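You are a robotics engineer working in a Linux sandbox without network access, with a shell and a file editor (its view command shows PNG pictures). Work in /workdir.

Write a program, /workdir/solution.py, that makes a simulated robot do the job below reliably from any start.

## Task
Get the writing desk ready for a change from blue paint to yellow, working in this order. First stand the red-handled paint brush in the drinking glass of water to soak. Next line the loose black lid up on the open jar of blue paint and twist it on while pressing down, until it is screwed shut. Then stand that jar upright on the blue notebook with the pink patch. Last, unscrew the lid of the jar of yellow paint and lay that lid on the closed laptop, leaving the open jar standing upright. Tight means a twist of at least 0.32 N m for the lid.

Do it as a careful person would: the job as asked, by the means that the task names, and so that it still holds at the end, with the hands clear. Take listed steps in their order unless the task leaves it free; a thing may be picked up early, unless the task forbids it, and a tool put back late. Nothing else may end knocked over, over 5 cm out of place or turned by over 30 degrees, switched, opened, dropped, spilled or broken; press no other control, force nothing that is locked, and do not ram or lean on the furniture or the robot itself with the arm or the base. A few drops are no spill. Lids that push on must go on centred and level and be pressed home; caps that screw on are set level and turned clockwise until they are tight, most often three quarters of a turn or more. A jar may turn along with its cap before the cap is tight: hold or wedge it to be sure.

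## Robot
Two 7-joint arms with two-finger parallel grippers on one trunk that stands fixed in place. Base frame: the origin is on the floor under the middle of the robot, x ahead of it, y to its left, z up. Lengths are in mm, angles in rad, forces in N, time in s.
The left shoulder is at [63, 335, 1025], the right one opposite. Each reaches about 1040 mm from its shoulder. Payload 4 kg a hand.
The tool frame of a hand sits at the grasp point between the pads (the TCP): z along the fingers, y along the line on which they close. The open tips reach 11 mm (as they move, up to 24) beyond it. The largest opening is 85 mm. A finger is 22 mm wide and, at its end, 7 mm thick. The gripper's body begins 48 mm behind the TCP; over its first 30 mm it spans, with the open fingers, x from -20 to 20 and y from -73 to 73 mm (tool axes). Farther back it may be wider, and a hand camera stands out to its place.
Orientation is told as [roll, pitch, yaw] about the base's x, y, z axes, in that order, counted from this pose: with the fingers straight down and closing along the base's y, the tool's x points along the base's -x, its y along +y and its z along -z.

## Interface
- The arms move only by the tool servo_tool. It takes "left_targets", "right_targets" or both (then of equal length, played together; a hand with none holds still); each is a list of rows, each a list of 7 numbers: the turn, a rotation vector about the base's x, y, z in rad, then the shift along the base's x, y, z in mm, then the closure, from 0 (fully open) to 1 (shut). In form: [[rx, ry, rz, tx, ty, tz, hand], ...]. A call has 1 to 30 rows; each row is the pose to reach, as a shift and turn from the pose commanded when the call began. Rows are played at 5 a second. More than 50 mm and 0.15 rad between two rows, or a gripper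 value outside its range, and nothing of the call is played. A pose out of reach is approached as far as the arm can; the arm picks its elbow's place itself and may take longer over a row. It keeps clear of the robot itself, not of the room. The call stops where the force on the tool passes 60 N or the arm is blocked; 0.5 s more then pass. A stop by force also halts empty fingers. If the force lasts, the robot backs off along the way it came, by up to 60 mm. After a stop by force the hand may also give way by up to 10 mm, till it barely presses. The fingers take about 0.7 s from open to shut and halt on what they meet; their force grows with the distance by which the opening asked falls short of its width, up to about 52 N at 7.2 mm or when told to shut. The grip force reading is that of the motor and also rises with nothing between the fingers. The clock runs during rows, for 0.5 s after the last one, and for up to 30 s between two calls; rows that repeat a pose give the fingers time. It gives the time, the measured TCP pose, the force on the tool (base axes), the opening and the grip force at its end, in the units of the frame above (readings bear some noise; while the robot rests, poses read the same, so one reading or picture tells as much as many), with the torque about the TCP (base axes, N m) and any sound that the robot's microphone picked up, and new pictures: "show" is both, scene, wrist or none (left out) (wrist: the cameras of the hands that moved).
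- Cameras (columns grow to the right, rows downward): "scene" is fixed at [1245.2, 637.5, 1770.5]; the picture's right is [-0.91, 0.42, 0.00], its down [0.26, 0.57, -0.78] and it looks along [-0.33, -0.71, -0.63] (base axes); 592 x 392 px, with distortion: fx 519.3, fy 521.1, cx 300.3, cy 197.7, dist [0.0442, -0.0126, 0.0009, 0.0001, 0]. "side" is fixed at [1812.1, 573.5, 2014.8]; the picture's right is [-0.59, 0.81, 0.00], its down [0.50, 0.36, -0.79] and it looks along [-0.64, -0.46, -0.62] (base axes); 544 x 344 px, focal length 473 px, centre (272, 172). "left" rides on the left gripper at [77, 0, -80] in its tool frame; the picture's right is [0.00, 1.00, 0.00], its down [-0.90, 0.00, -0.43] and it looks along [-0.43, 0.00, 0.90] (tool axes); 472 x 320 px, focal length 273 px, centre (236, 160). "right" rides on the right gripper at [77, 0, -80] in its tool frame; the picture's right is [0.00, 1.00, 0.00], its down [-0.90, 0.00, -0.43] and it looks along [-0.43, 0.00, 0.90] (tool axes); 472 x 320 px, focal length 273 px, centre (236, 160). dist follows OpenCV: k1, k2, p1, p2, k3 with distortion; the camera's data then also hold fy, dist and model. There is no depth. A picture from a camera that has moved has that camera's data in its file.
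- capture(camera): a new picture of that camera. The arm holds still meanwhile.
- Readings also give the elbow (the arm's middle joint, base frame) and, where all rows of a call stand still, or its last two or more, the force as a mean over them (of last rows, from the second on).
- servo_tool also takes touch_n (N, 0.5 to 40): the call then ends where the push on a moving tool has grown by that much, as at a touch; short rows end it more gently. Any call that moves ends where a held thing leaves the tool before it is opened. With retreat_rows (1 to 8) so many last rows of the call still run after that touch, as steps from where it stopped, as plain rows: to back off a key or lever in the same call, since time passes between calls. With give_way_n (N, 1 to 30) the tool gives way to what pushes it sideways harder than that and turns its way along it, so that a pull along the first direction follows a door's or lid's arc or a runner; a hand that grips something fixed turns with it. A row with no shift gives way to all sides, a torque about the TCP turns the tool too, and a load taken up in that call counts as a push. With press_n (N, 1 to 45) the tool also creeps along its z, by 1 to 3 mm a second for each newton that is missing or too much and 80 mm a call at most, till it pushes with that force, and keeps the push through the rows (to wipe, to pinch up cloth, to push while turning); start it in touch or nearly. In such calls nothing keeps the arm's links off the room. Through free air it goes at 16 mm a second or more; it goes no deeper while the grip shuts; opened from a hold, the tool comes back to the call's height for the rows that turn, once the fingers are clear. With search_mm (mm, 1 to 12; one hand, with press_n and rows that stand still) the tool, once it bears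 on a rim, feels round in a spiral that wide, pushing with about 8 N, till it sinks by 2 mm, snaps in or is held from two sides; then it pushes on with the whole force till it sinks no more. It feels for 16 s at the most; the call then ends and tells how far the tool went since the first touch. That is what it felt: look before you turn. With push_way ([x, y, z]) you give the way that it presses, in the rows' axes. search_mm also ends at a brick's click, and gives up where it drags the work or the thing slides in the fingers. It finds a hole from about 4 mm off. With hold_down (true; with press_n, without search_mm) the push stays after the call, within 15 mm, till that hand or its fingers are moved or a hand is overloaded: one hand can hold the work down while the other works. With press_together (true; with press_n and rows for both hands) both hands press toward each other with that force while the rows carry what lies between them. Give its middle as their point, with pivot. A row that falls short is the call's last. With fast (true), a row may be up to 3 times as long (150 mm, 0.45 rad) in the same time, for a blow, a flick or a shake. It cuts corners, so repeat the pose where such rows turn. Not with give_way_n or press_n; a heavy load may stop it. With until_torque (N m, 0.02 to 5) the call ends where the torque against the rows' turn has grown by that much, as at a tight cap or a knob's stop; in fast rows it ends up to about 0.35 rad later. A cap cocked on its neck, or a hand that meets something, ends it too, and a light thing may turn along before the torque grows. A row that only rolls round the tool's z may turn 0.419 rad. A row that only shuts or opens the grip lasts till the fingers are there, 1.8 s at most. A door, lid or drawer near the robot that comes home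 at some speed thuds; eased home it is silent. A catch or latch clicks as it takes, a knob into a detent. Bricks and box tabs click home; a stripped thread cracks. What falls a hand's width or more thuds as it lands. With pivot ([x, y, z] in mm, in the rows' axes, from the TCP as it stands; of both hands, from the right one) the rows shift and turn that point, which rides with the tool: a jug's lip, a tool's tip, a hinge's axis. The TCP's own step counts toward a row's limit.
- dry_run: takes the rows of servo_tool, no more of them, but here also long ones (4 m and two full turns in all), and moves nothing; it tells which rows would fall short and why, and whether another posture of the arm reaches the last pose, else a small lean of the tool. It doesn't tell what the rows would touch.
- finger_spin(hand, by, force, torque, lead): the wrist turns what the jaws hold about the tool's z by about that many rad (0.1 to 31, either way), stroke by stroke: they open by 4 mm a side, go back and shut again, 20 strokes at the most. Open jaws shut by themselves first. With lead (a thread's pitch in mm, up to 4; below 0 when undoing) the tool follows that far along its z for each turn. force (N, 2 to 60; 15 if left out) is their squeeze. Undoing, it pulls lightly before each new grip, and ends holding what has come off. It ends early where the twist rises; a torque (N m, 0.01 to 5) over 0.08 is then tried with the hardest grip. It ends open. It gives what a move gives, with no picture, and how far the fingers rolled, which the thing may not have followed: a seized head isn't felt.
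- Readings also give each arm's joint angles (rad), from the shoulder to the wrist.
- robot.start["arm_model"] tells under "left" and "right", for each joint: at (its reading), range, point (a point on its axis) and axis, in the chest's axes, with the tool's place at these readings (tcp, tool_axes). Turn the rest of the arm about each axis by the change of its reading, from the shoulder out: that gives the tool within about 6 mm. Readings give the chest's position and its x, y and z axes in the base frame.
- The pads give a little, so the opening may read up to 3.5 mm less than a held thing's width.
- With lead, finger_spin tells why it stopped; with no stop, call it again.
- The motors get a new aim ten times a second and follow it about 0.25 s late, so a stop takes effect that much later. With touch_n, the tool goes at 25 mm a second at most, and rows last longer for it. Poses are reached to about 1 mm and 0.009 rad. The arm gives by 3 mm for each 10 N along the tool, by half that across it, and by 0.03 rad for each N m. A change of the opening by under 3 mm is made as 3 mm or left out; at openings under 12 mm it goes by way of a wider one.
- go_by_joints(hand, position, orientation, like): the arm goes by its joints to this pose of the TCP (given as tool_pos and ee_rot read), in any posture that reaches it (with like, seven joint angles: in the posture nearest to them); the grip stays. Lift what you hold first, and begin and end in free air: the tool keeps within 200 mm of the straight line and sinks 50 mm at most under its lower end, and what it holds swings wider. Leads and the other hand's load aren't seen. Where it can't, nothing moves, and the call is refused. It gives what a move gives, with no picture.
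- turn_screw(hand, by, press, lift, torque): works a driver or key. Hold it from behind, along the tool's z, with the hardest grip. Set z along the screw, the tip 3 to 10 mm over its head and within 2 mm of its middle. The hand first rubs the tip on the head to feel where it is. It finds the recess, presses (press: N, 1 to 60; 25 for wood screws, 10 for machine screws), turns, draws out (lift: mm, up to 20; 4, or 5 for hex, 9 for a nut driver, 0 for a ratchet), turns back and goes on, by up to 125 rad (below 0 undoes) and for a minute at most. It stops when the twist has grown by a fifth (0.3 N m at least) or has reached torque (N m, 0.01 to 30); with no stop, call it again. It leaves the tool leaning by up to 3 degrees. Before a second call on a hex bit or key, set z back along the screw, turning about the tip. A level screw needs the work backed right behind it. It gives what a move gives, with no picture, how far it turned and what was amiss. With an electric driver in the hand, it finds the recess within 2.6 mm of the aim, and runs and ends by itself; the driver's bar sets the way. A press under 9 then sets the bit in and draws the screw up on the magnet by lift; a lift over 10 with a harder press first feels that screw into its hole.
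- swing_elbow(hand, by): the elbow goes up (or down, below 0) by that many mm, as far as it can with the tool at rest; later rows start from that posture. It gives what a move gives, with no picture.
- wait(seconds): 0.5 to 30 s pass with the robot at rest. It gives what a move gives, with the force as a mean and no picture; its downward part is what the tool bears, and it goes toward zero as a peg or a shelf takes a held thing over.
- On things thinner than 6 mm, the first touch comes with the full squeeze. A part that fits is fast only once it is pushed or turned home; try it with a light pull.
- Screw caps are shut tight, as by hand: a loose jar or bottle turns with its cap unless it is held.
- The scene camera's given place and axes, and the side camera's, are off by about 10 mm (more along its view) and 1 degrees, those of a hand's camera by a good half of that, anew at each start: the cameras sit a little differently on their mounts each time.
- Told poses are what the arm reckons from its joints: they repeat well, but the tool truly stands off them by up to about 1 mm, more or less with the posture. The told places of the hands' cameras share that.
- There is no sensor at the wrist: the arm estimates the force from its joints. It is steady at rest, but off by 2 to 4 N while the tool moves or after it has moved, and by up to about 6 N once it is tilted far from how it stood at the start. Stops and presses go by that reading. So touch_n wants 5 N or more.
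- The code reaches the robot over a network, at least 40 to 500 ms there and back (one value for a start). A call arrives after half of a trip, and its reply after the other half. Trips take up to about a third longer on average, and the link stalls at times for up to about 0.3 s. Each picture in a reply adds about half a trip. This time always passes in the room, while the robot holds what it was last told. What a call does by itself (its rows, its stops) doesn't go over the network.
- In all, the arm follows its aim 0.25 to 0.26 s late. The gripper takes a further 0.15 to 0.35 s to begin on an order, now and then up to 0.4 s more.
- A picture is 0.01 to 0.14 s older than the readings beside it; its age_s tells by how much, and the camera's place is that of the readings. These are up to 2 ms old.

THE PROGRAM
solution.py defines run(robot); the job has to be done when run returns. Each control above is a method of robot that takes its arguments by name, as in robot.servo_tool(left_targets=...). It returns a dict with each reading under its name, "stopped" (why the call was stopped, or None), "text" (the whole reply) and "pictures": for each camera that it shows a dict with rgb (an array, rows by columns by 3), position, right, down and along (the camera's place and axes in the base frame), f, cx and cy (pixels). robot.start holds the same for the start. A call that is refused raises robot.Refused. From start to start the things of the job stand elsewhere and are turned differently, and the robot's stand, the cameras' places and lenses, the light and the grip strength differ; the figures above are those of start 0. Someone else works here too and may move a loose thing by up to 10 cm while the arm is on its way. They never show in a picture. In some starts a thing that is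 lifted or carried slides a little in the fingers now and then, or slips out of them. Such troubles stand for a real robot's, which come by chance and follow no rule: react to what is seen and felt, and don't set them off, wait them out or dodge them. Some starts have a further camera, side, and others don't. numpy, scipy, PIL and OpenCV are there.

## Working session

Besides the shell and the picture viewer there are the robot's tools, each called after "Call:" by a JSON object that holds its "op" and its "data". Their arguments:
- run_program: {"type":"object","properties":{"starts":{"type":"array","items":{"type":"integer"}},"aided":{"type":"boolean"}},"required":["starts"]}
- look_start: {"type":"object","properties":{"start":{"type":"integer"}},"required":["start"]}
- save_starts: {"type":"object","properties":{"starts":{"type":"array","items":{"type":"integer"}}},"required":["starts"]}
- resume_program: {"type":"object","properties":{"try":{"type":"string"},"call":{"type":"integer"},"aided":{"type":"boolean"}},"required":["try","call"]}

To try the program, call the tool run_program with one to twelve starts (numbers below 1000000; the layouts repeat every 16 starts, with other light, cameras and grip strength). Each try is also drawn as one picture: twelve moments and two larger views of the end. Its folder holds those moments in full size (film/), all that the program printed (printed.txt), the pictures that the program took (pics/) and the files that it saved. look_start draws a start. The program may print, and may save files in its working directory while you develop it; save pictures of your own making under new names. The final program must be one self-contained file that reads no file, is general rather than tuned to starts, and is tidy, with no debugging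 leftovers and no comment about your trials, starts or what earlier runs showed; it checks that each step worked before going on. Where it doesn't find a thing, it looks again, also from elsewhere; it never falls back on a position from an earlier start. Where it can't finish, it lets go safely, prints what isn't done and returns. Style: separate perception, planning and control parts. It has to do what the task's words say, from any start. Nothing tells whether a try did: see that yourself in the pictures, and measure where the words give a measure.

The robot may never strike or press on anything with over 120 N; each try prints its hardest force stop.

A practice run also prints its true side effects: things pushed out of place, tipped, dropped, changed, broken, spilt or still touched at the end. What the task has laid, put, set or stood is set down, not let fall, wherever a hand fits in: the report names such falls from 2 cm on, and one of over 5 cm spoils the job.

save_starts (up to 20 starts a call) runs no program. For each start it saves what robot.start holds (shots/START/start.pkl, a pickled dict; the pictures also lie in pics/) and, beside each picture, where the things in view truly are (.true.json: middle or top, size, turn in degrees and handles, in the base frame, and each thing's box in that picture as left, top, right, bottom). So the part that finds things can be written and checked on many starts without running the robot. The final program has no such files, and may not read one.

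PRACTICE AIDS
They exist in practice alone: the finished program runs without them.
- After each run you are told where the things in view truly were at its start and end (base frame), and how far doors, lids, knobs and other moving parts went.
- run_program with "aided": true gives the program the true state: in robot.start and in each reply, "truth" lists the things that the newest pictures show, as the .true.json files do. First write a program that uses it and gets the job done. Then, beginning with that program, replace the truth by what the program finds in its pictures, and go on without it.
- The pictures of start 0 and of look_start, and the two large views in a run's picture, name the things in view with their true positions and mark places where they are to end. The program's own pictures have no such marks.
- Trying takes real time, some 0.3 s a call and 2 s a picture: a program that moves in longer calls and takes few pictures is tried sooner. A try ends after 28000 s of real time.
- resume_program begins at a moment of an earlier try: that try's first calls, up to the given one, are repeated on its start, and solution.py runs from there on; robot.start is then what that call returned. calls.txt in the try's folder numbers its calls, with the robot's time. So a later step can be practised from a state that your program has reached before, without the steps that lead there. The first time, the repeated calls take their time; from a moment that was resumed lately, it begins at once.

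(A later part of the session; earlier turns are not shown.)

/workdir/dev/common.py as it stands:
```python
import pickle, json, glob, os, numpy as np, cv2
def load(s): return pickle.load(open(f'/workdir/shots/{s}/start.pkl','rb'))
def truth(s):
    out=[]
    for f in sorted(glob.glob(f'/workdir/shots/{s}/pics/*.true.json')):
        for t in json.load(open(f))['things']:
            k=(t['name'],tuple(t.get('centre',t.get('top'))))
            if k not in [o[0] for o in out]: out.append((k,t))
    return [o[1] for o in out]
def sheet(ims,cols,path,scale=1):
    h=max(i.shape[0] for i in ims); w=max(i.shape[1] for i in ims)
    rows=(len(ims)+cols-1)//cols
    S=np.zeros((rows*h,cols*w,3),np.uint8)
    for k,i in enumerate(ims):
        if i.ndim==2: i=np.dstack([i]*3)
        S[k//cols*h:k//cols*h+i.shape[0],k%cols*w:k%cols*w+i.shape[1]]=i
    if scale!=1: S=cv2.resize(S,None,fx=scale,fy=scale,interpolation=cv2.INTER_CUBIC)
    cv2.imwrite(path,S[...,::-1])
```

View /workdir/view/scene_a.png

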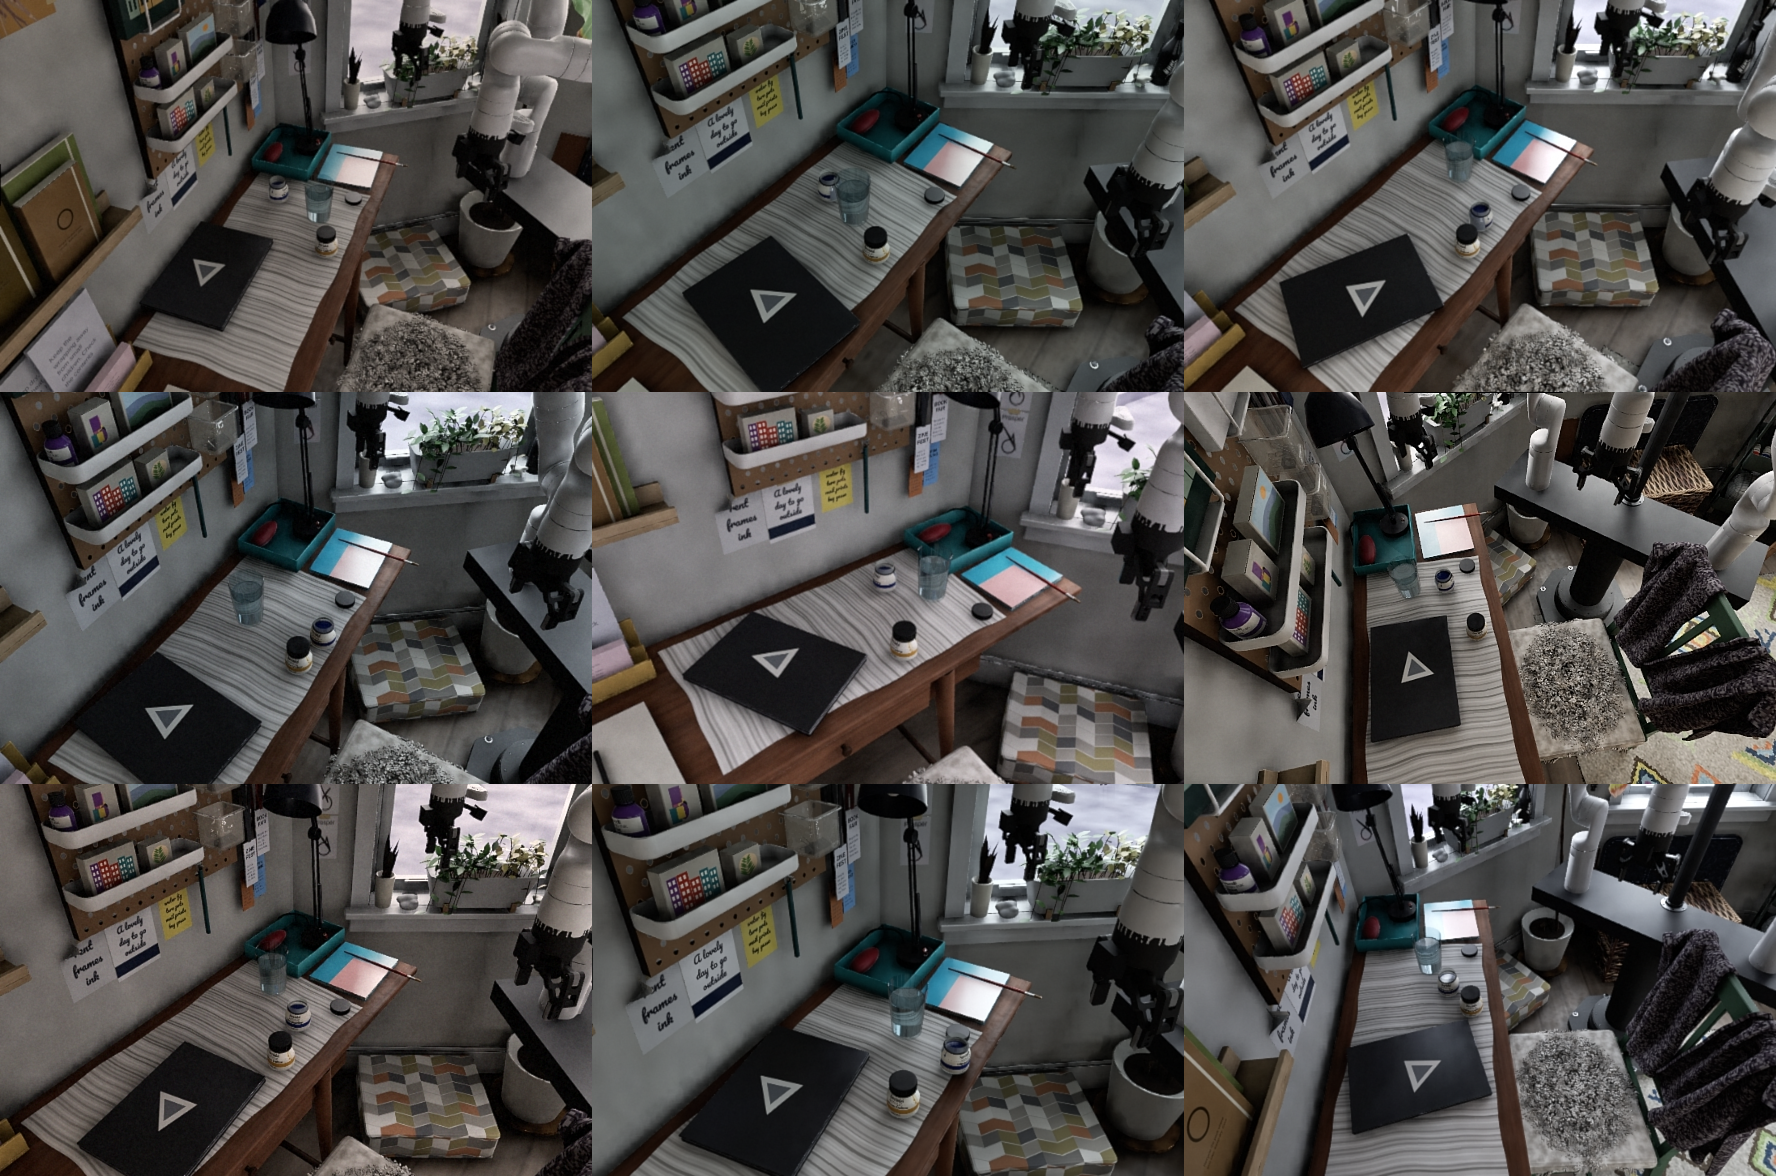

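View /workdir/view/right_a.png

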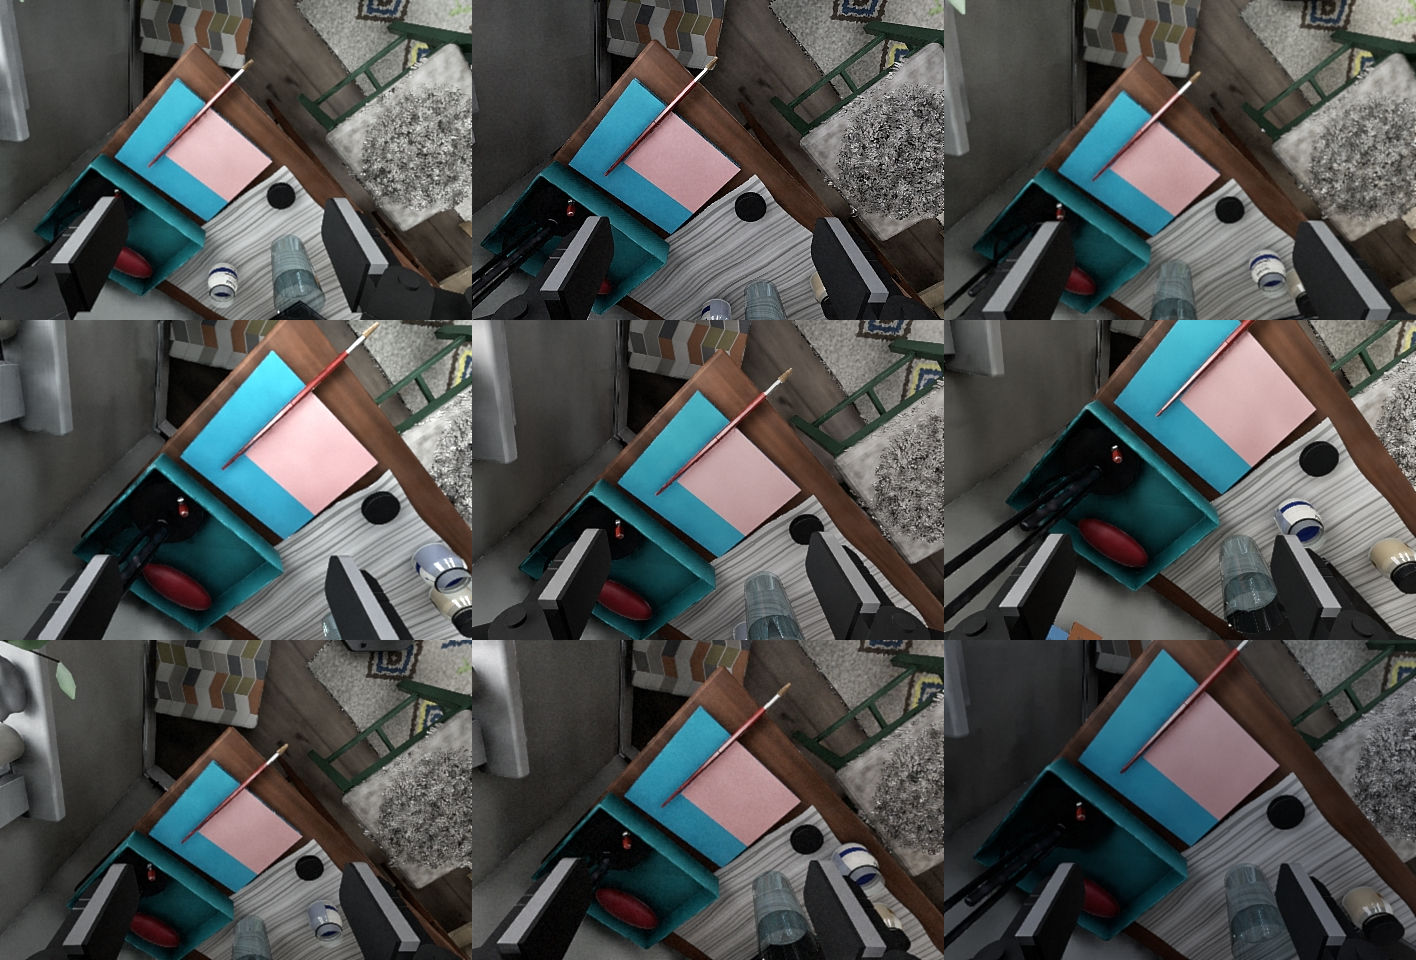

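View /workdir/view/scene_b.png

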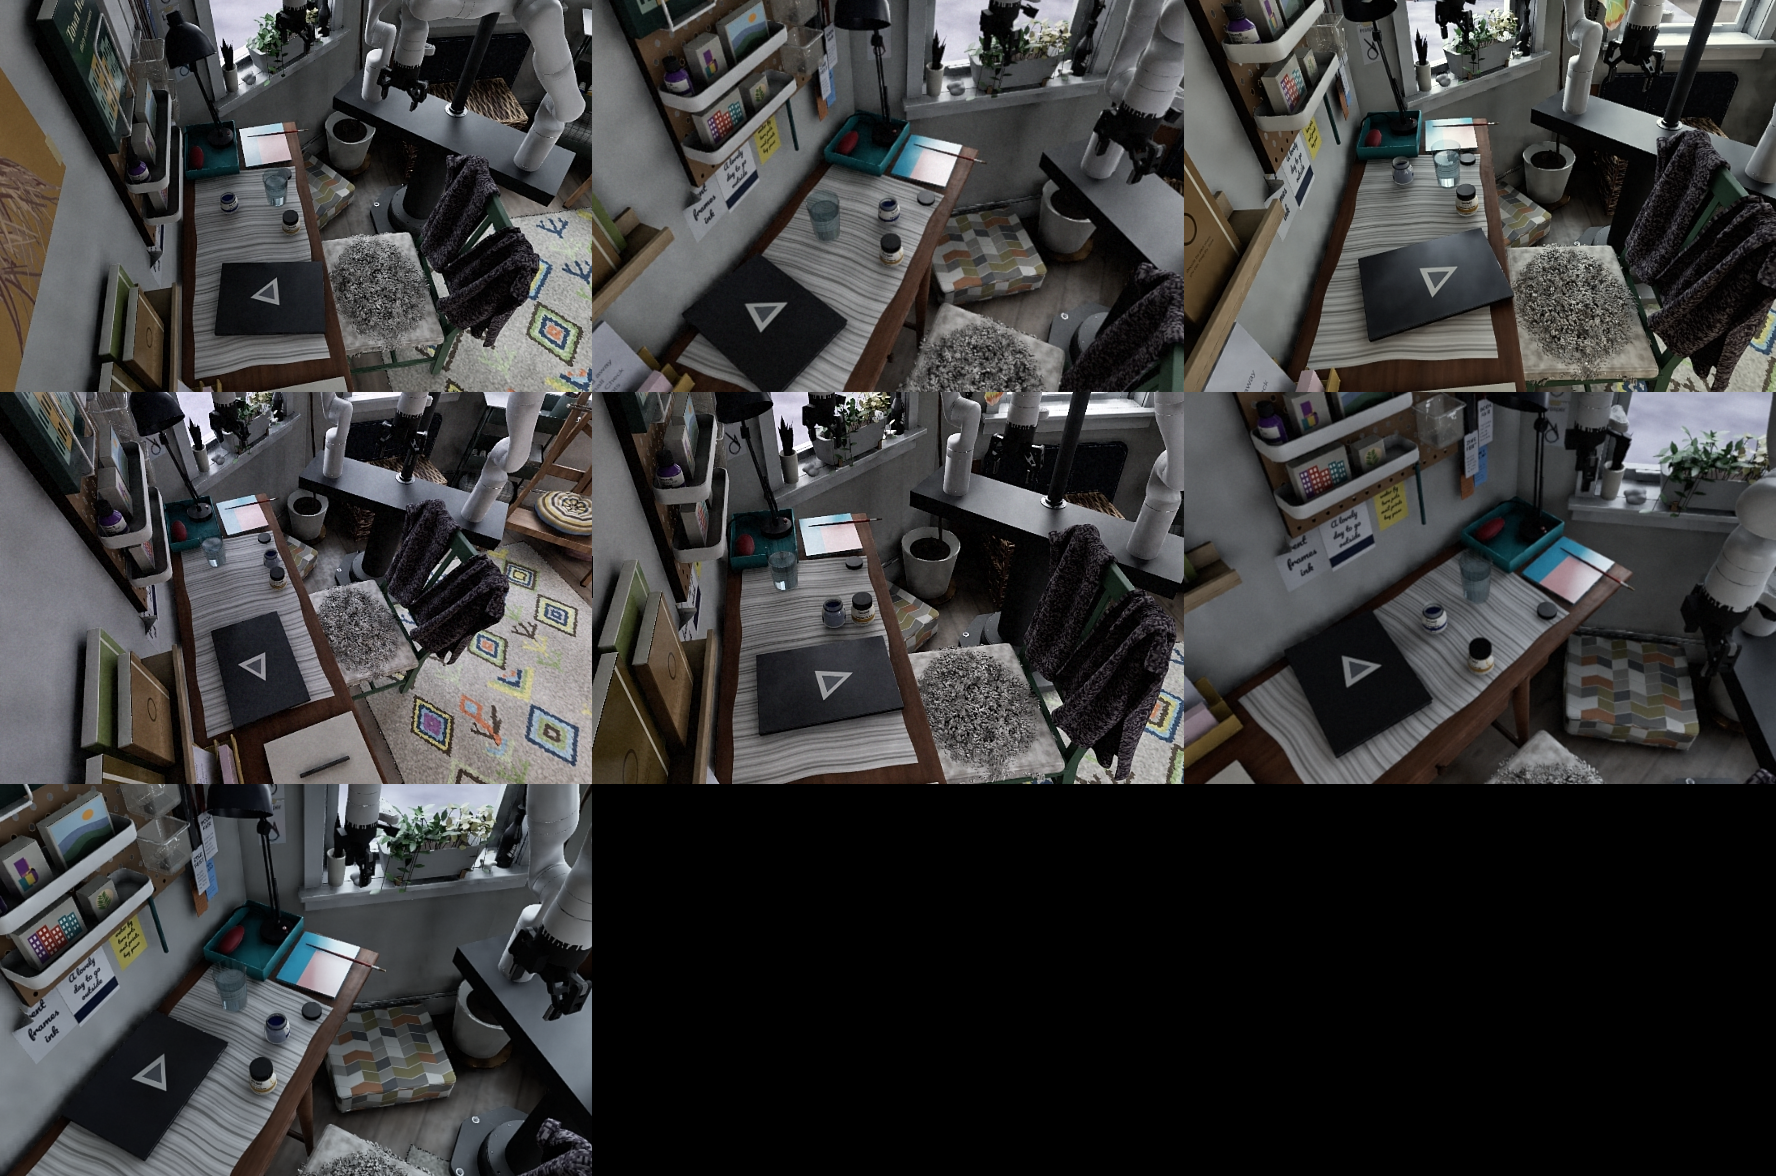

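```bash
cd /workdir; cat > dev/explib.py <<'E'
import numpy as np, cv2, pickle, time
from scipy.spatial.transform import Rotation as Rot
R0=np.diag([-1.,1.,-1.])
def rz(a): return Rot.from_rotvec([0,0,a]).as_matrix()
def ry(a): return Rot.from_rotvec([0,a,0]).as_matrix()
def ori(az,tilt): return rz(az)@ry(-tilt)@R0
class B:
    def __init__(s,robot):
        s.r=robot; s.last=robot.start; s.grip={'left':0.,'right':0.}
        for h in s.grip:
            w=s.last[h+'_grip_width']
            s.grip[h]=0. if w>83 else (1. if s.last[h+'_gripper_force']>10 else 1-w/85)
    def pose(s,h):
        return np.array(s.last[h+'_tool_pos']), Rot.from_euler('xyz',s.last[h+'_ee_rot']).as_matrix()@R0
    def rows(s,h,p,R,step=45,rstep=.14,grip=None):
        p0,Ra=s.pose(h)
        rv=Rot.from_matrix(R@Ra.T).as_rotvec(); d=np.array(p)-p0
        n=max(1,int(np.ceil(max(np.linalg.norm(d)/step,np.linalg.norm(rv)/rstep))))
        g=s.grip[h] if grip is None else grip
        return [[*map(float,rv*(k+1)/n),*map(float,d*(k+1)/n),float(g)] for k in range(n)]
    def move(s,h,p,R=None,step=45,rstep=.14,grip=None,verbose=False,**kw):
        if R is None: R=s.pose(h)[1]
        if grip is not None: s.grip[h]=grip
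        while True:
            rows=s.rows(h,p,R,step,rstep)
            s.last=s.r.servo_tool(**{h+'_targets':rows[:30]},**kw)
            if len(rows)<=30 or s.last['stopped']: break
        q,Q=s.pose(h)
        print('move',h,np.round(p,1),'err',np.round(q-p,1),round(Rot.from_matrix(Q@R.T).magnitude(),3),'F',s.last[h+'_ft_force'],'T',s.last[h+'_ft_torque'],'w',s.last[h+'_grip_width'],s.last[h+'_gripper_force'],'stop',s.last['stopped'],'q',s.last[h+'_joint angles'],s.last[h+'_elbow'])
        if verbose: print(s.last['text'])
        return s.last
    def g(s,h,c,n=2):
        s.grip[h]=c
        s.last=s.r.servo_tool(**{h+'_targets':[[0,0,0,0,0,0,float(c)]]*n})
        print('grip',h,c,'w',s.last[h+'_grip_width'],s.last[h+'_gripper_force'],'F',s.last[h+'_ft_force'],s.last['stopped'])
    def cap(s,c):
        r=s.r.capture(camera=c); return r
def extra(r):
    return ' | '.join(l for l in r['text'].split('\n') if not l.startswith(('left_','right_','chest')))
E
cat > dev/e1.py <<'E'
def run(robot):
    b=B(robot)
    print([k for k in robot.start])
    print(dir(robot))
    r=b.move('right',[560,-380,1080],ori(0,0.3),verbose=True)
    print(list(r))
    r=b.cap('right'); print(list(r)); print(r['text'])
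    b.move('right',[680,-330,1000],ori(0,0.3)); b.cap('right')
    b.move('right',[820,-250,1020],ori(0.2,0.5)); b.cap('right')
    b.move('left',[560,-60,1000],ori(-0.78,1.57)); b.cap('left')
    b.move('right',[560,-380,1000],ori(1.57,1.3)); 
    b.move('left',[560,-100,1000],ori(-1.57,1.57)); 
    b.cap('right'); b.cap('left'); b.cap('scene'); b.cap('side')
    r=robot.dry_run(left_targets=[[0,0,0,0,-50*k,0,0] for k in range(1,9)])
    print(list(r)); print(r['text'])
    r=robot.dry_run(right_targets=[[0,0,0,100*k,0,0,0] for k in range(1,9)])
    print(list(r)); print(r['text'])
    b.move('right',[500,-300,1000],ori(0,0)); 
    b.move('left',[500,-100,1050],ori(-1.57,1.57)); b.cap('left')
    b.g('right',0.4); b.cap('left'); b.cap('right')
    b.g('right',1.0); b.cap('left'); b.cap('right')
    b.g('right',0)
    b.move('right',[500,-300,1000],ori(1.57,0));  b.cap('left')
    b.g('right',0.4); b.cap('left')
    b.g('right',1.0); b.cap('left')
E
cat dev/explib.py dev/e1.py > solution.py
```

```text
(no output)
```

Call:
{"op": "run_program", "data": {"starts": [0], "aided": true}}

```text
start 0: the program ran to its end; ended at 38 s after 32 calls; force stops 0; side effects: none; picture: runs/002_start0/film.png
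truly, at the start (base frame, mm): paint brush middle [469.0, -532.0, 776.0], turned -135.0 degrees; water glass top [742.0, -366.0, 770.0], turned 94.0 degrees; paint jar middle [815.0, -496.0, 795.0], turned -139.0 degrees; notebook middle [541.0, -541.0, 766.0], turned 138.0 degrees; paint jar middle [785.0, -234.0, 795.0], turned 135.0 degrees; laptop middle [1088.0, -288.0, 766.0], turned 46.0 degrees; desk lamp arm middle [621.0, -737.0, 1034.0], turned to -0.3 degrees (shut -10.0, open 80.0); desk lamp head middle [683.0, -682.0, 1223.0], turned to 0.0 degrees (shut -50.0, open 10.0); lid middle [616.0, -389.0, 769.0], turned 134.0 degrees; lid middle [786.0, -234.0, 826.0], turned 135.0 degrees; desk lamp switch middle [598.0, -670.0, 795.0], turned to -0.0 degrees (shut 0.0, open 50.0); potted snake plant middle [375.0, -847.0, 895.0], turned 135.0 degrees; charm drawing middle [567.0, -878.0, 1145.0], turned 171.0 degrees; desk lamp middle [617.0, -695.0, 789.0], turned 135.0 degrees; charm drawing middle [568.0, -878.0, 1009.0], turned 171.0 degrees; drinking glass middle [742.0, -366.0, 823.0], turned 94.0 degrees
truly, at the end (base frame, mm): paint brush middle [469.0, -532.0, 776.0], turned -135.0 degrees; water glass top [742.0, -366.0, 770.0], turned 94.0 degrees; paint jar middle [815.0, -496.0, 795.0], turned -139.0 degrees; notebook middle [541.0, -541.0, 766.0], turned 138.0 degrees; paint jar middle [785.0, -234.0, 795.0], turned 135.0 degrees; laptop middle [1088.0, -288.0, 766.0], turned 46.0 degrees; lid middle [616.0, -389.0, 769.0], turned 134.0 degrees; drinking glass middle [742.0, -366.0, 823.0], turned 94.0 degrees; lid middle [786.0, -234.0, 826.0], turned 135.0 degrees
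truly, parts that move: desk lamp arm turns from -10 (shut) to 80 (open) degrees: -0.3 at the start, -0.3 to -0.3 on the way, -0.3 at the end; desk lamp head turns from -50 (shut) to 10 (open) degrees: 0 at the start, 0 to 0 on the way, 0 at the end; desk lamp switch turns from 0 (shut) to 50 (open) degrees: -0 at the start, -0 to -0 on the way, -0 at the end; binder clip jaw turns from 0 (shut) to 30 (open) degrees: -0 at the start, -0 to -0 on the way, -0 at the end; binder clip jaw turns from 0 (shut) to 30 (open) degrees: -0 at the start, -0 to -0 on the way, -0 at the end; binder clip jaw turns from 0 (shut) to 30 (open) degrees: -0 at the start, -0 to -0 on the way, -0 at the end; binder clip jaw turns from 0 (shut) to 30 (open) degrees: -0 at the start, -0 to -0 on the way, -0 at the end
ft_gripper_force', 'left_joint angles', 'left_elbow', 'right_tool_pos', 'right_ee_rot', 'right_ft_force', 'right_ft_torque', 'right_grip_width', 'right_gripper_force', 'right_joint angles', 'right_elbow', "right joints allow a turn about the tool's z of", 'chest position', 'chest axes', 'truth', 'pictures']
['stopped', 'text', 'taken', 'truth', 'pictures']
taken
move right [ 680 -330 1000] err [0.2 0.4 0.4] 0.007 F [2.3, 0.4, 0.0] T [-0.08, 0.36, 0.04] w 85.2 0.0 stop None q [0.377, 0.621, 0.689, 1.295, -0.487, 1.07, -2.801] [293.1, -245.0, 1365.1]
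move right [ 820 -250 1020] err [ 0.1  0.2 -0.6] 0.008 F [1.4, -0.8, 1.5] T [-0.06, 0.43, 0.01] w 85.2 0.0 stop None q [0.297, 0.841, 0.586, 0.85, -0.6, 1.079, -2.77] [363.8, -244.1, 1302.9]
move left [ 560  -60 1000] err [ 0.1  0.1 -0.2] 0.004 F [-1.0, 0.6, -2.2] T [-0.11, -0.4, -0.41] w 85.2 0.2 stop None q [1.066, 0.942, 0.731, 2.274, 0.171, -1.606, 2.571] [231.9, 33.1, 1269.0]
move right [ 560 -380 1000] err [ 0.1  0.3 -1.5] 0.003 F [-2.0, 3.7, 0.9] T [-0.63, -0.2, -0.08] w 85.2 0.2 stop None q [-0.85, 1.052, -0.531, 1.178, -0.661, 1.665, -0.99] [294.9, -608.0, 1235.9]
move left [ 560 -100 1000] err [-0.8 -0.3  0. ] 0.004 F [-3.6, -0.5, 1.3] T [0.11, -0.11, 0.18] w 85.2 0.0 stop None q [0.632, 1.063, 0.674, 1.63, 1.016, -1.888, 2.41] [361.9, 117.0, 1226.0]
['stopped', 'text', 'every row is in reach', 'truth', 'pictures']
every row is in reach
['stopped', 'text', 'right hand would fall short', 'truth', 'pictures']
right hand would fall short: row 2, 3, 4, 5, 6, 7, 8 (row 2: joint 4, 6 at its end (1 is at the shoulder); short by 52.0 mm and 0.0 rad; no clear posture reaches the last pose from here)
move right [ 500 -300 1000] err [-0.4  0.3  0.1] 0.005 F [0.6, -0.9, 0.7] T [0.17, 0.04, -0.02] w 85.2 0.0 stop None q [0.36, 0.363, 0.414, 1.585, -0.152, 1.223, -3.056] [204.0, -282.2, 1417.1]
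move left [ 500 -100 1050] err [ 0.9 -0.4 -0.2] 0.001 F [-2.1, -0.2, 0.7] T [0.11, 0.0, -0.1] w 85.2 0.0 stop None q [0.644, 0.852, 0.583, 1.841, 1.141, -1.794, 2.501] [319.0, 144.0, 1300.1]
grip right 0.4 w 51.3 0.0 F [0.2, -0.6, 2.3] None
grip right 1.0 w 0.0 37.2 F [0.2, -0.5, 2.4] None
grip right 0 w 85.2 0.1 F [0.2, -0.5, 2.4] None
move right [ 500 -300 1000] err [ 0.  -1.   0.2] 0.007 F [1.2, 0.0, 0.3] T [-0.05, 0.14, -0.02] w 85.2 0.0 stop None q [0.138, 0.354, 0.108, 1.574, -0.044, 1.216, -1.588] [206.0, -314.8, 1419.0]
grip right 0.4 w 51.3 0.0 F [1.1, -0.1, 0.3] None
grip right 1.0 w 0.0 41.1 F [1.1, 0.0, 0.3] None
```

```bash
cd /workdir; ls runs/002_start0 runs/002_start0/pics; head -c 2200 runs/002_start0/printed.txt; head -5 runs/002_start0/calls.txt | cut -c1-300
cat > dev/sh.py <<'E'
import sys,glob,cv2
from common import *
# usage: sh.py out cols scale files...
out,cols,scale=sys.argv[1],int(sys.argv[2]),float(sys.argv[3])
ims=[]
for f in sys.argv[4:]:
    im=cv2.imread(f)[...,::-1].copy()
    cv2.putText(im,os.path.basename(f)[:-4],(3,12),0,0.4,(255,255,0),1)
    ims.append(im)
sheet(ims,cols,'/workdir/view/'+out+'.png',scale)
E
cd dev; python3 sh.py a 4 1 ../runs/002_start0/pics/*.png
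```

```text
runs/002_start0:
calls.txt
film
film.png
pics
printed.txt
solution.py

runs/002_start0/pics:
000_left.json
000_left.png
000_right.json
000_right.png
000_scene.json
000_scene.png
000_side.json
000_side.png
002_right.json
002_right.png
004_right.json
004_right.png
007_right.json
007_right.png
009_left.json
009_left.png
013_right.json
013_right.png
014_left.json
014_left.png
015_scene.json
015_scene.png
016_side.json
016_side.png
022_left.json
022_left.png
024_left.json
024_left.png
025_right.json
025_right.png
027_left.json
027_left.png
029_right.json
029_right.png
033_left.json
033_left.png
035_left.json
035_left.png
037_left.json
037_left.png
['stopped', 'text', 'clock', 'left_tool_pos', 'left_ee_rot', 'left_ft_force', 'left_ft_torque', 'left_grip_width', 'left_gripper_force', 'left_joint angles', 'left_elbow', 'right_tool_pos', 'right_ee_rot', 'right_ft_force', 'right_ft_torque', 'right_grip_width', 'right_gripper_force', 'right_joint angles', 'right_elbow', 'chest position', 'chest axes', 'truth', 'pictures', 'arm_model']
['Refused', '__class__', '__delattr__', '__dict__', '__dir__', '__doc__', '__eq__', '__firstlineno__', '__format__', '__ge__', '__getattr__', '__getattribute__', '__getstate__', '__gt__', '__hash__', '__init__', '__init_subclass__', '__le__', '__lt__', '__module__', '__ne__', '__new__', '__reduce__', '__reduce_ex__', '__repr__', '__setattr__', '__sizeof__', '__static_attributes__', '__str__', '__subclasshook__', '__weakref__', '_answer', '_n', 'start']
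move right [ 560 -380 1080] err [-0.5 -0.7  0.5] 0.004 F [-0.5, -0.4, 0.0] T [-0.03, 0.0, 0.07] w 85.2 0.1 stop None q [0.447, 0.286, 0.777, 1.527, -0.312, 1.133, -2.77] [173.9, -283.1, 1427.0]
clock: 2.2
left_tool_pos: [543.2, -13.6, 1064.4]
left_ee_rot: [0.0, -0.002, 0.0]
left_ft_force: [-1.0, -0.1, -0.9]
left_ft_torque: [-0.11, -0.1, 0.07]
left_grip_width: 85.2
left_gripper_force: 0.0
left_joint angles: [0.555, 0.737, -0.175, 0.726, 0.119, 1.684, 2.47]
left_elbow: [303.0, 186.0, 1337.1]
right_tool_pos: [559.5, -380.7, 1080.5]
right_ee_rot: [0.002, -0.298, -0.003]
right_ft_force: [-0.5, -0.4, 0.0]
right_ft_torque: [-0.03, 0.0, 0.07]
right_grip_width: 85.2
right_gripper_force: 0.1
right_joint angles: [0.447, 0.286, 0.777, 1.527, -0.312, 1.133, -2.77]
right_elbow: [173.9, -283.1, 1427.0]
right joints allow a turn about the tool's z of: [0.873, -6.109]
chest position: [0.1, 0.1, 1024.8]
chest axes: [[1.0, 0.0, 0.0], [0.0, 1.0, 0.0], [0.0, 0.0, 1.0]]
['stopped', 'text', 'clock', 'left_tool_pos', 'left_ee_rot', 'left_ft_force', 'left_ft_torque', 'left_grip_width', 'left_gripper_force', 'left_joint angles', 'left_elbow', 'right_tool_pos', 'right_ee_rot', 'right_ft_force', 'right_ft_torque', 'right_grip_width', 'right_gripper_force', 'right_joint angles', 'right_elbow', "right joints allow a turn about the tool's z of", 'chest position',1 2.2 s servo_tool
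2 2.3 s capture
3 4.6 s servo_tool
4 4.8 s capture
5 6.3 s servo_tool
```

View /workdir/view/a.png

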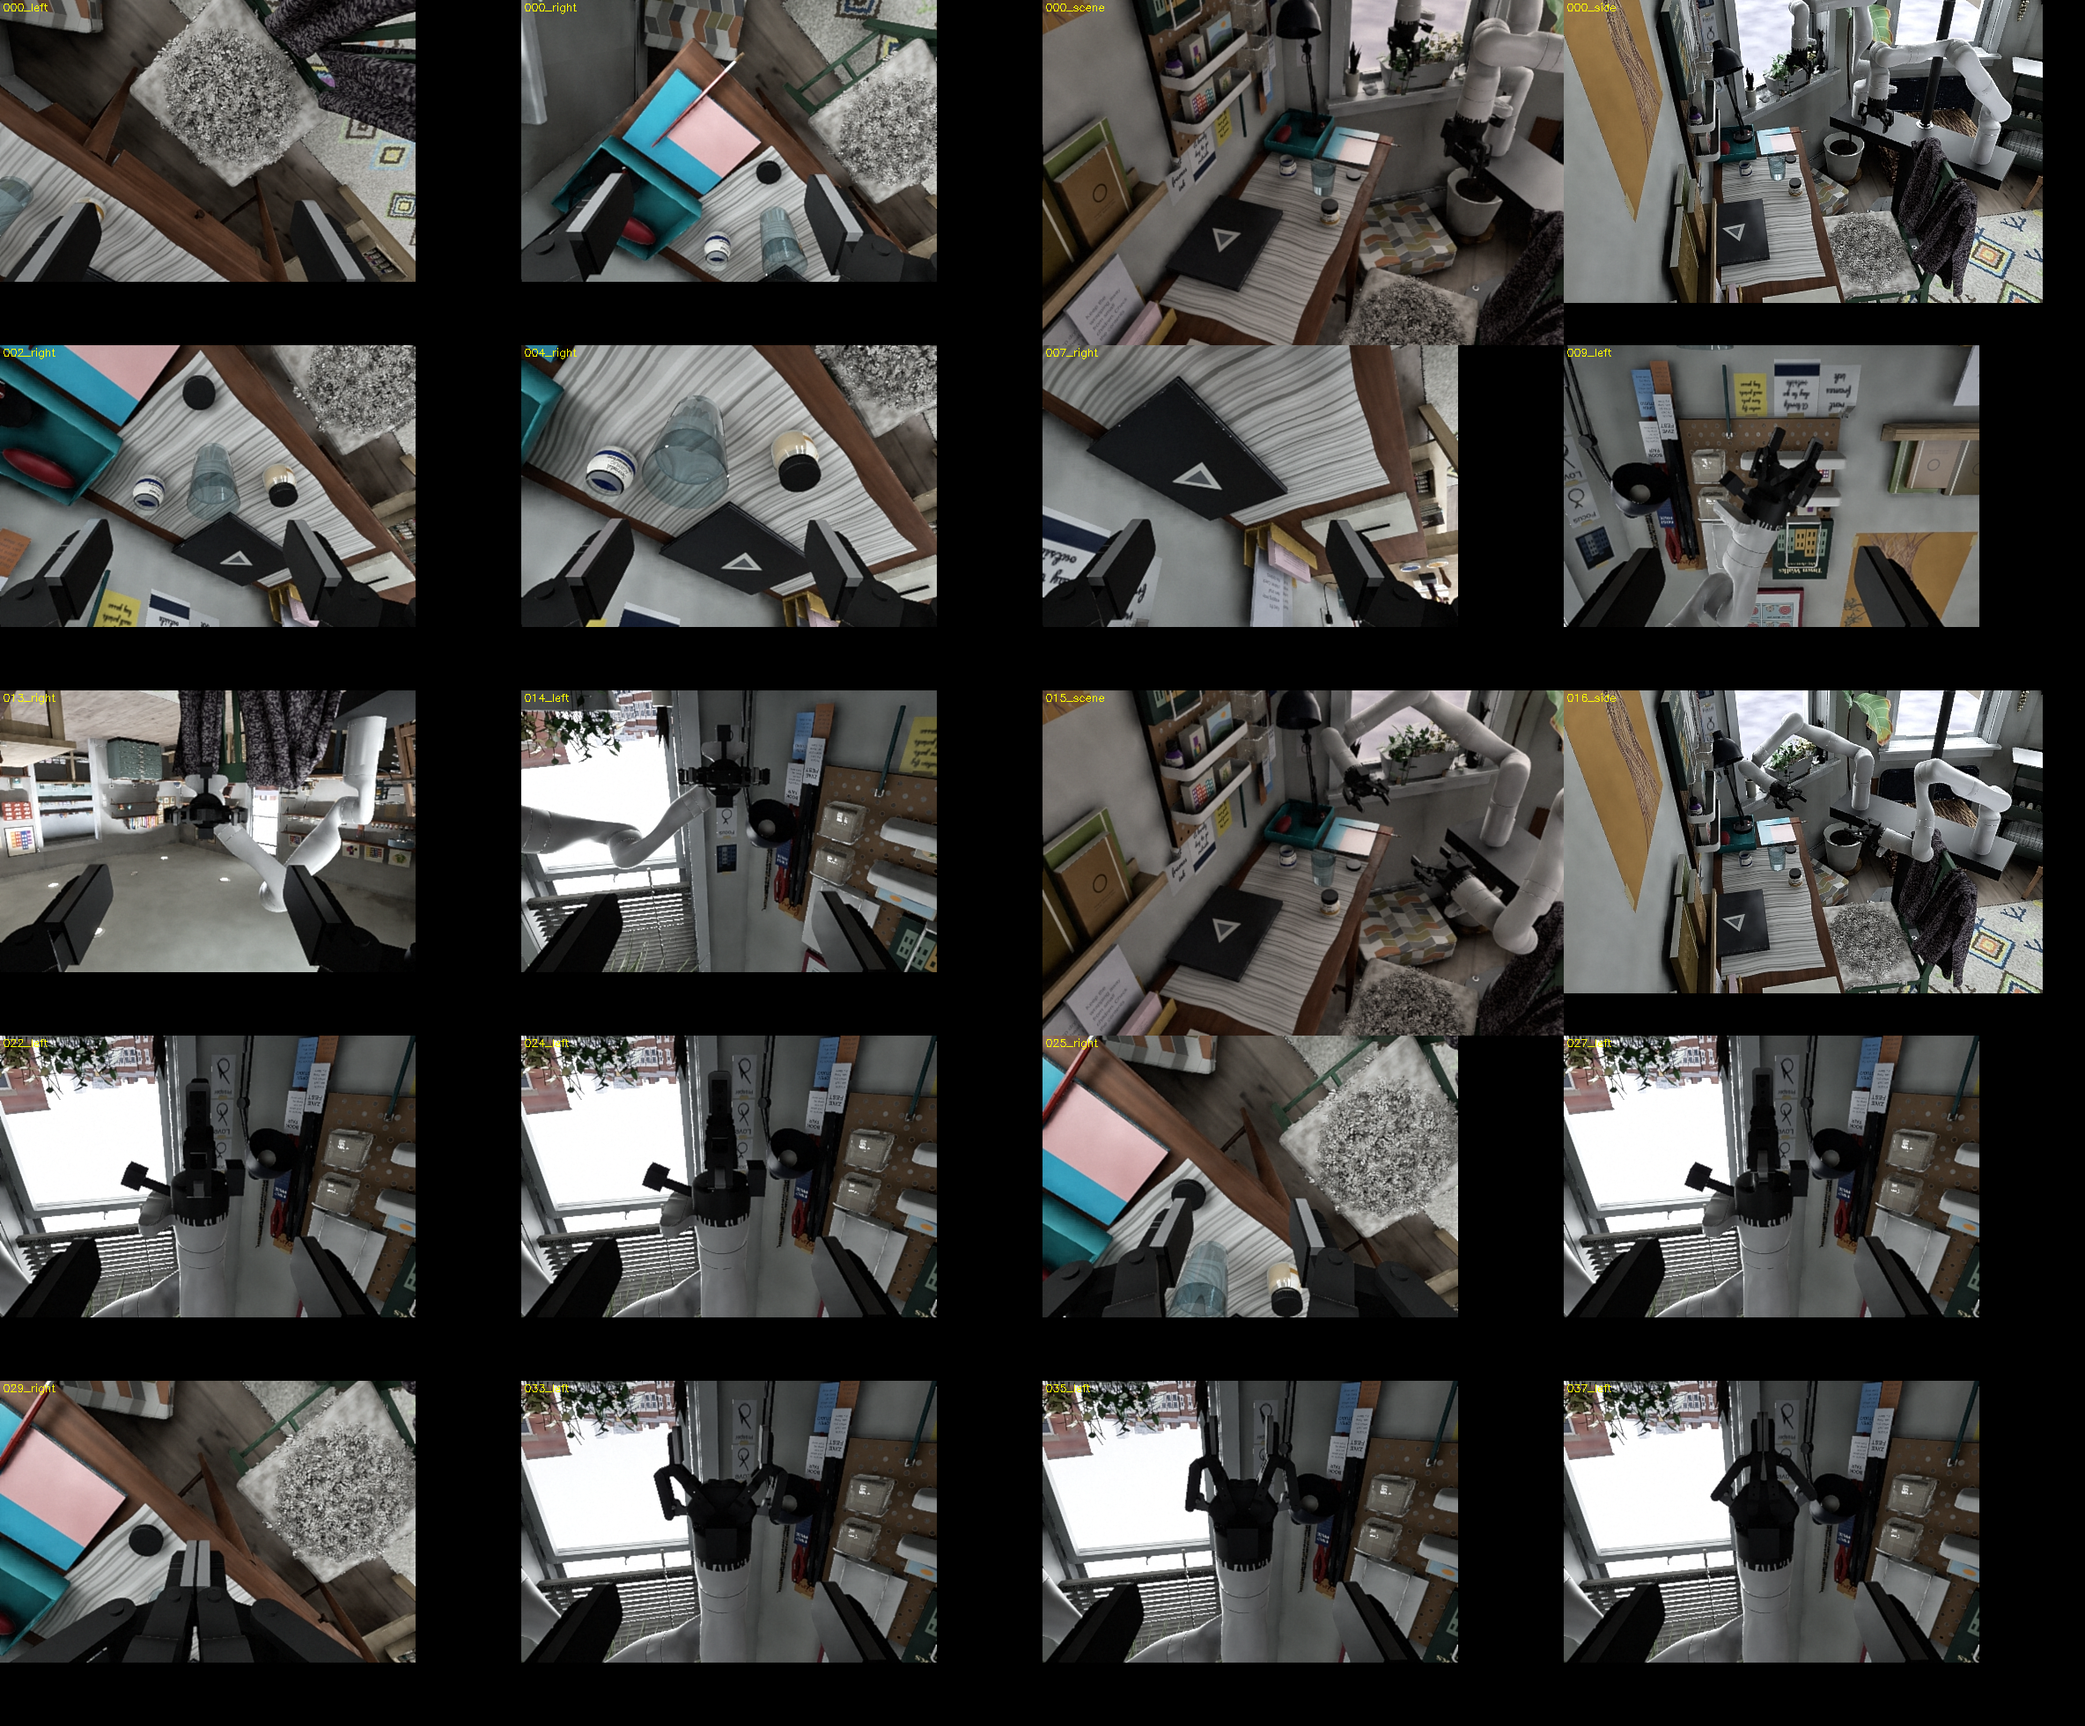

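```bash
cd /workdir/dev; cat >> common.py <<'E'
def pic(path):
    d=json.load(open(path[:-4]+'.json')); 
    for k in('position','right','down','along'): d[k]=np.array(d[k])
    d['rgb']=cv2.imread(path)[...,::-1].copy(); return d
def proj(c,P):
    P=np.asarray(P,float)-c['position']; z=P@c['along']
    x,y=P@c['right']/z,P@c['down']/z
    if 'dist' in c:
        k1,k2,p1,p2,_=c['dist']; r=x*x+y*y; g=1+k1*r+k2*r*r
        x,y=x*g+2*p1*x*y+p2*(r+2*x*x), y*g+p1*(r+2*y*y)+2*p2*x*y
    return np.stack([c['cx']+c['f']*x,c['cy']+c.get('fy',c['f'])*y],-1)
def ortho(c,o,a,b,ar,br,res=1.0,grid=None,gamma=1):
    A,Bb=np.meshgrid(np.arange(ar[0],ar[1],res),np.arange(br[0],br[1],res))
    P=np.array(o)+A[...,None]*np.array(a)+Bb[...,None]*np.array(b)
    uv=proj(c,P).astype(np.float32)-0.5
    im=cv2.remap(c['rgb'],uv[...,0],uv[...,1],cv2.INTER_CUBIC)
    if gamma!=1: im=(255*(im/255.)**gamma).astype(np.uint8)
    if grid:
        for x in range(int(np.ceil(ar[0]/grid))*grid,int(ar[1]),grid):
            i=int((x-ar[0])/res); im[:,i]=im[:,i]*0.6+np.array([0,100,0]); cv2.putText(im,str(x),(i+1,10),0,0.33,(255,255,0),1)
        for y in range(int(np.ceil(br[0]/grid))*grid,int(br[1]),grid):
            i=int((y-br[0])/res); im[i]=im[i]*0.6+np.array([0,100,0]); cv2.putText(im,str(y),(1,i-1),0,0.33,(255,255,0),1)
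    return im
E
python3 - <<'E'
from common import *
r='../runs/002_start0/pics/'
ims=[ortho(pic(r+f+'_left.png'),[500,-300,1000],[-1,0,0],[0,0,-1],(-110,110),(-240,40),0.45,20,0.5) for f in ['024','033','035']]
sheet(ims,3,'../view/a.png')
E
```

```text
(no output)
```

View /workdir/view/a.png

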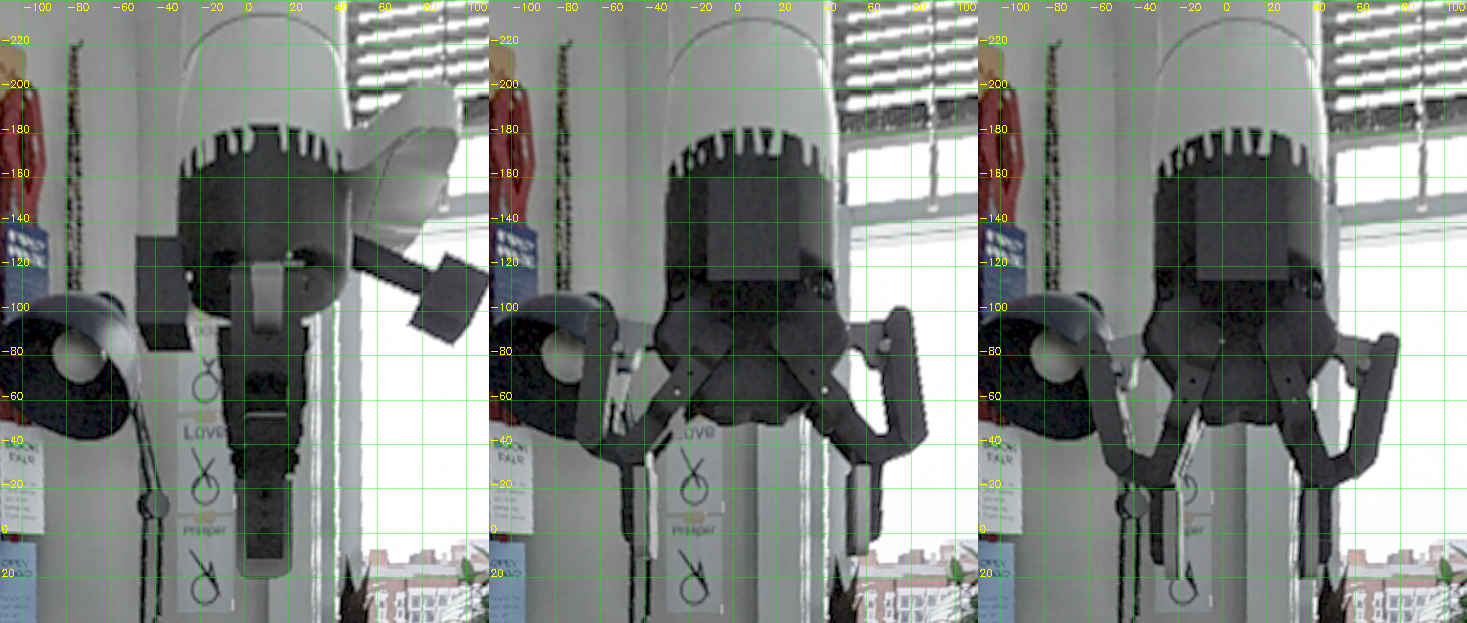

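```bash
cd /workdir
cat > dev/e2.py <<'E'
def look(b,h,T,az,tilt,dist):
    R=ori(az,tilt); a=R@np.array([-.43,0,.903]); c=np.array(T)-dist*a
    p=c-R@np.array([77,0,-80.])
    b.move(h,p,R); b.cap(h)
def run(robot):
    b=B(robot)
    b.move('left',[400,50,1100],ori(-0.3,0.3))
    look(b,'right',[560,-480,765],0,0,380)
    look(b,'right',[680,-400,765],0.7,0,380)
    look(b,'right',[740,-340,765],0.7,0.4,380)
    look(b,'right',[800,-330,765],0,0.2,400)
    look(b,'right',[800,-330,765],-0.5,0.3,400)
    look(b,'right',[1000,-220,765],0.2,0.3,450)
    look(b,'right',[785,-234,800],0.2,0.1,260)
    look(b,'right',[815,-496,800],0.0,0.3,260)
    look(b,'right',[742,-366,820],0.0,0.0,280)
    look(b,'right',[616,-389,770],0.0,0.0,220)
    look(b,'right',[469,-532,770],0.78,-0.3,230)
    look(b,'right',[616,-389,770],0.0,0.0,380)
    b.move('right',[400,-400,1100],ori(0,0))
    look(b,'left',[740,-300,765],-0.78,0.3,400)
    look(b,'left',[740,-300,765],-0.2,0.3,400)
    look(b,'left',[740,-300,765],-1.3,0.3,400)
    look(b,'left',[740,-300,765],-0.78,0.7,400)
    look(b,'left',[785,-234,795],-0.78,0.6,240)
    b.move('left',[730,-179,830],ori(-0.78,0.7)); b.cap('left')
    b.move('left',[715,-164,800],ori(-0.78,0.7)); b.cap('left')
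E
cat dev/explib.py dev/e2.py > solution.py
```

```text
(no output)
```

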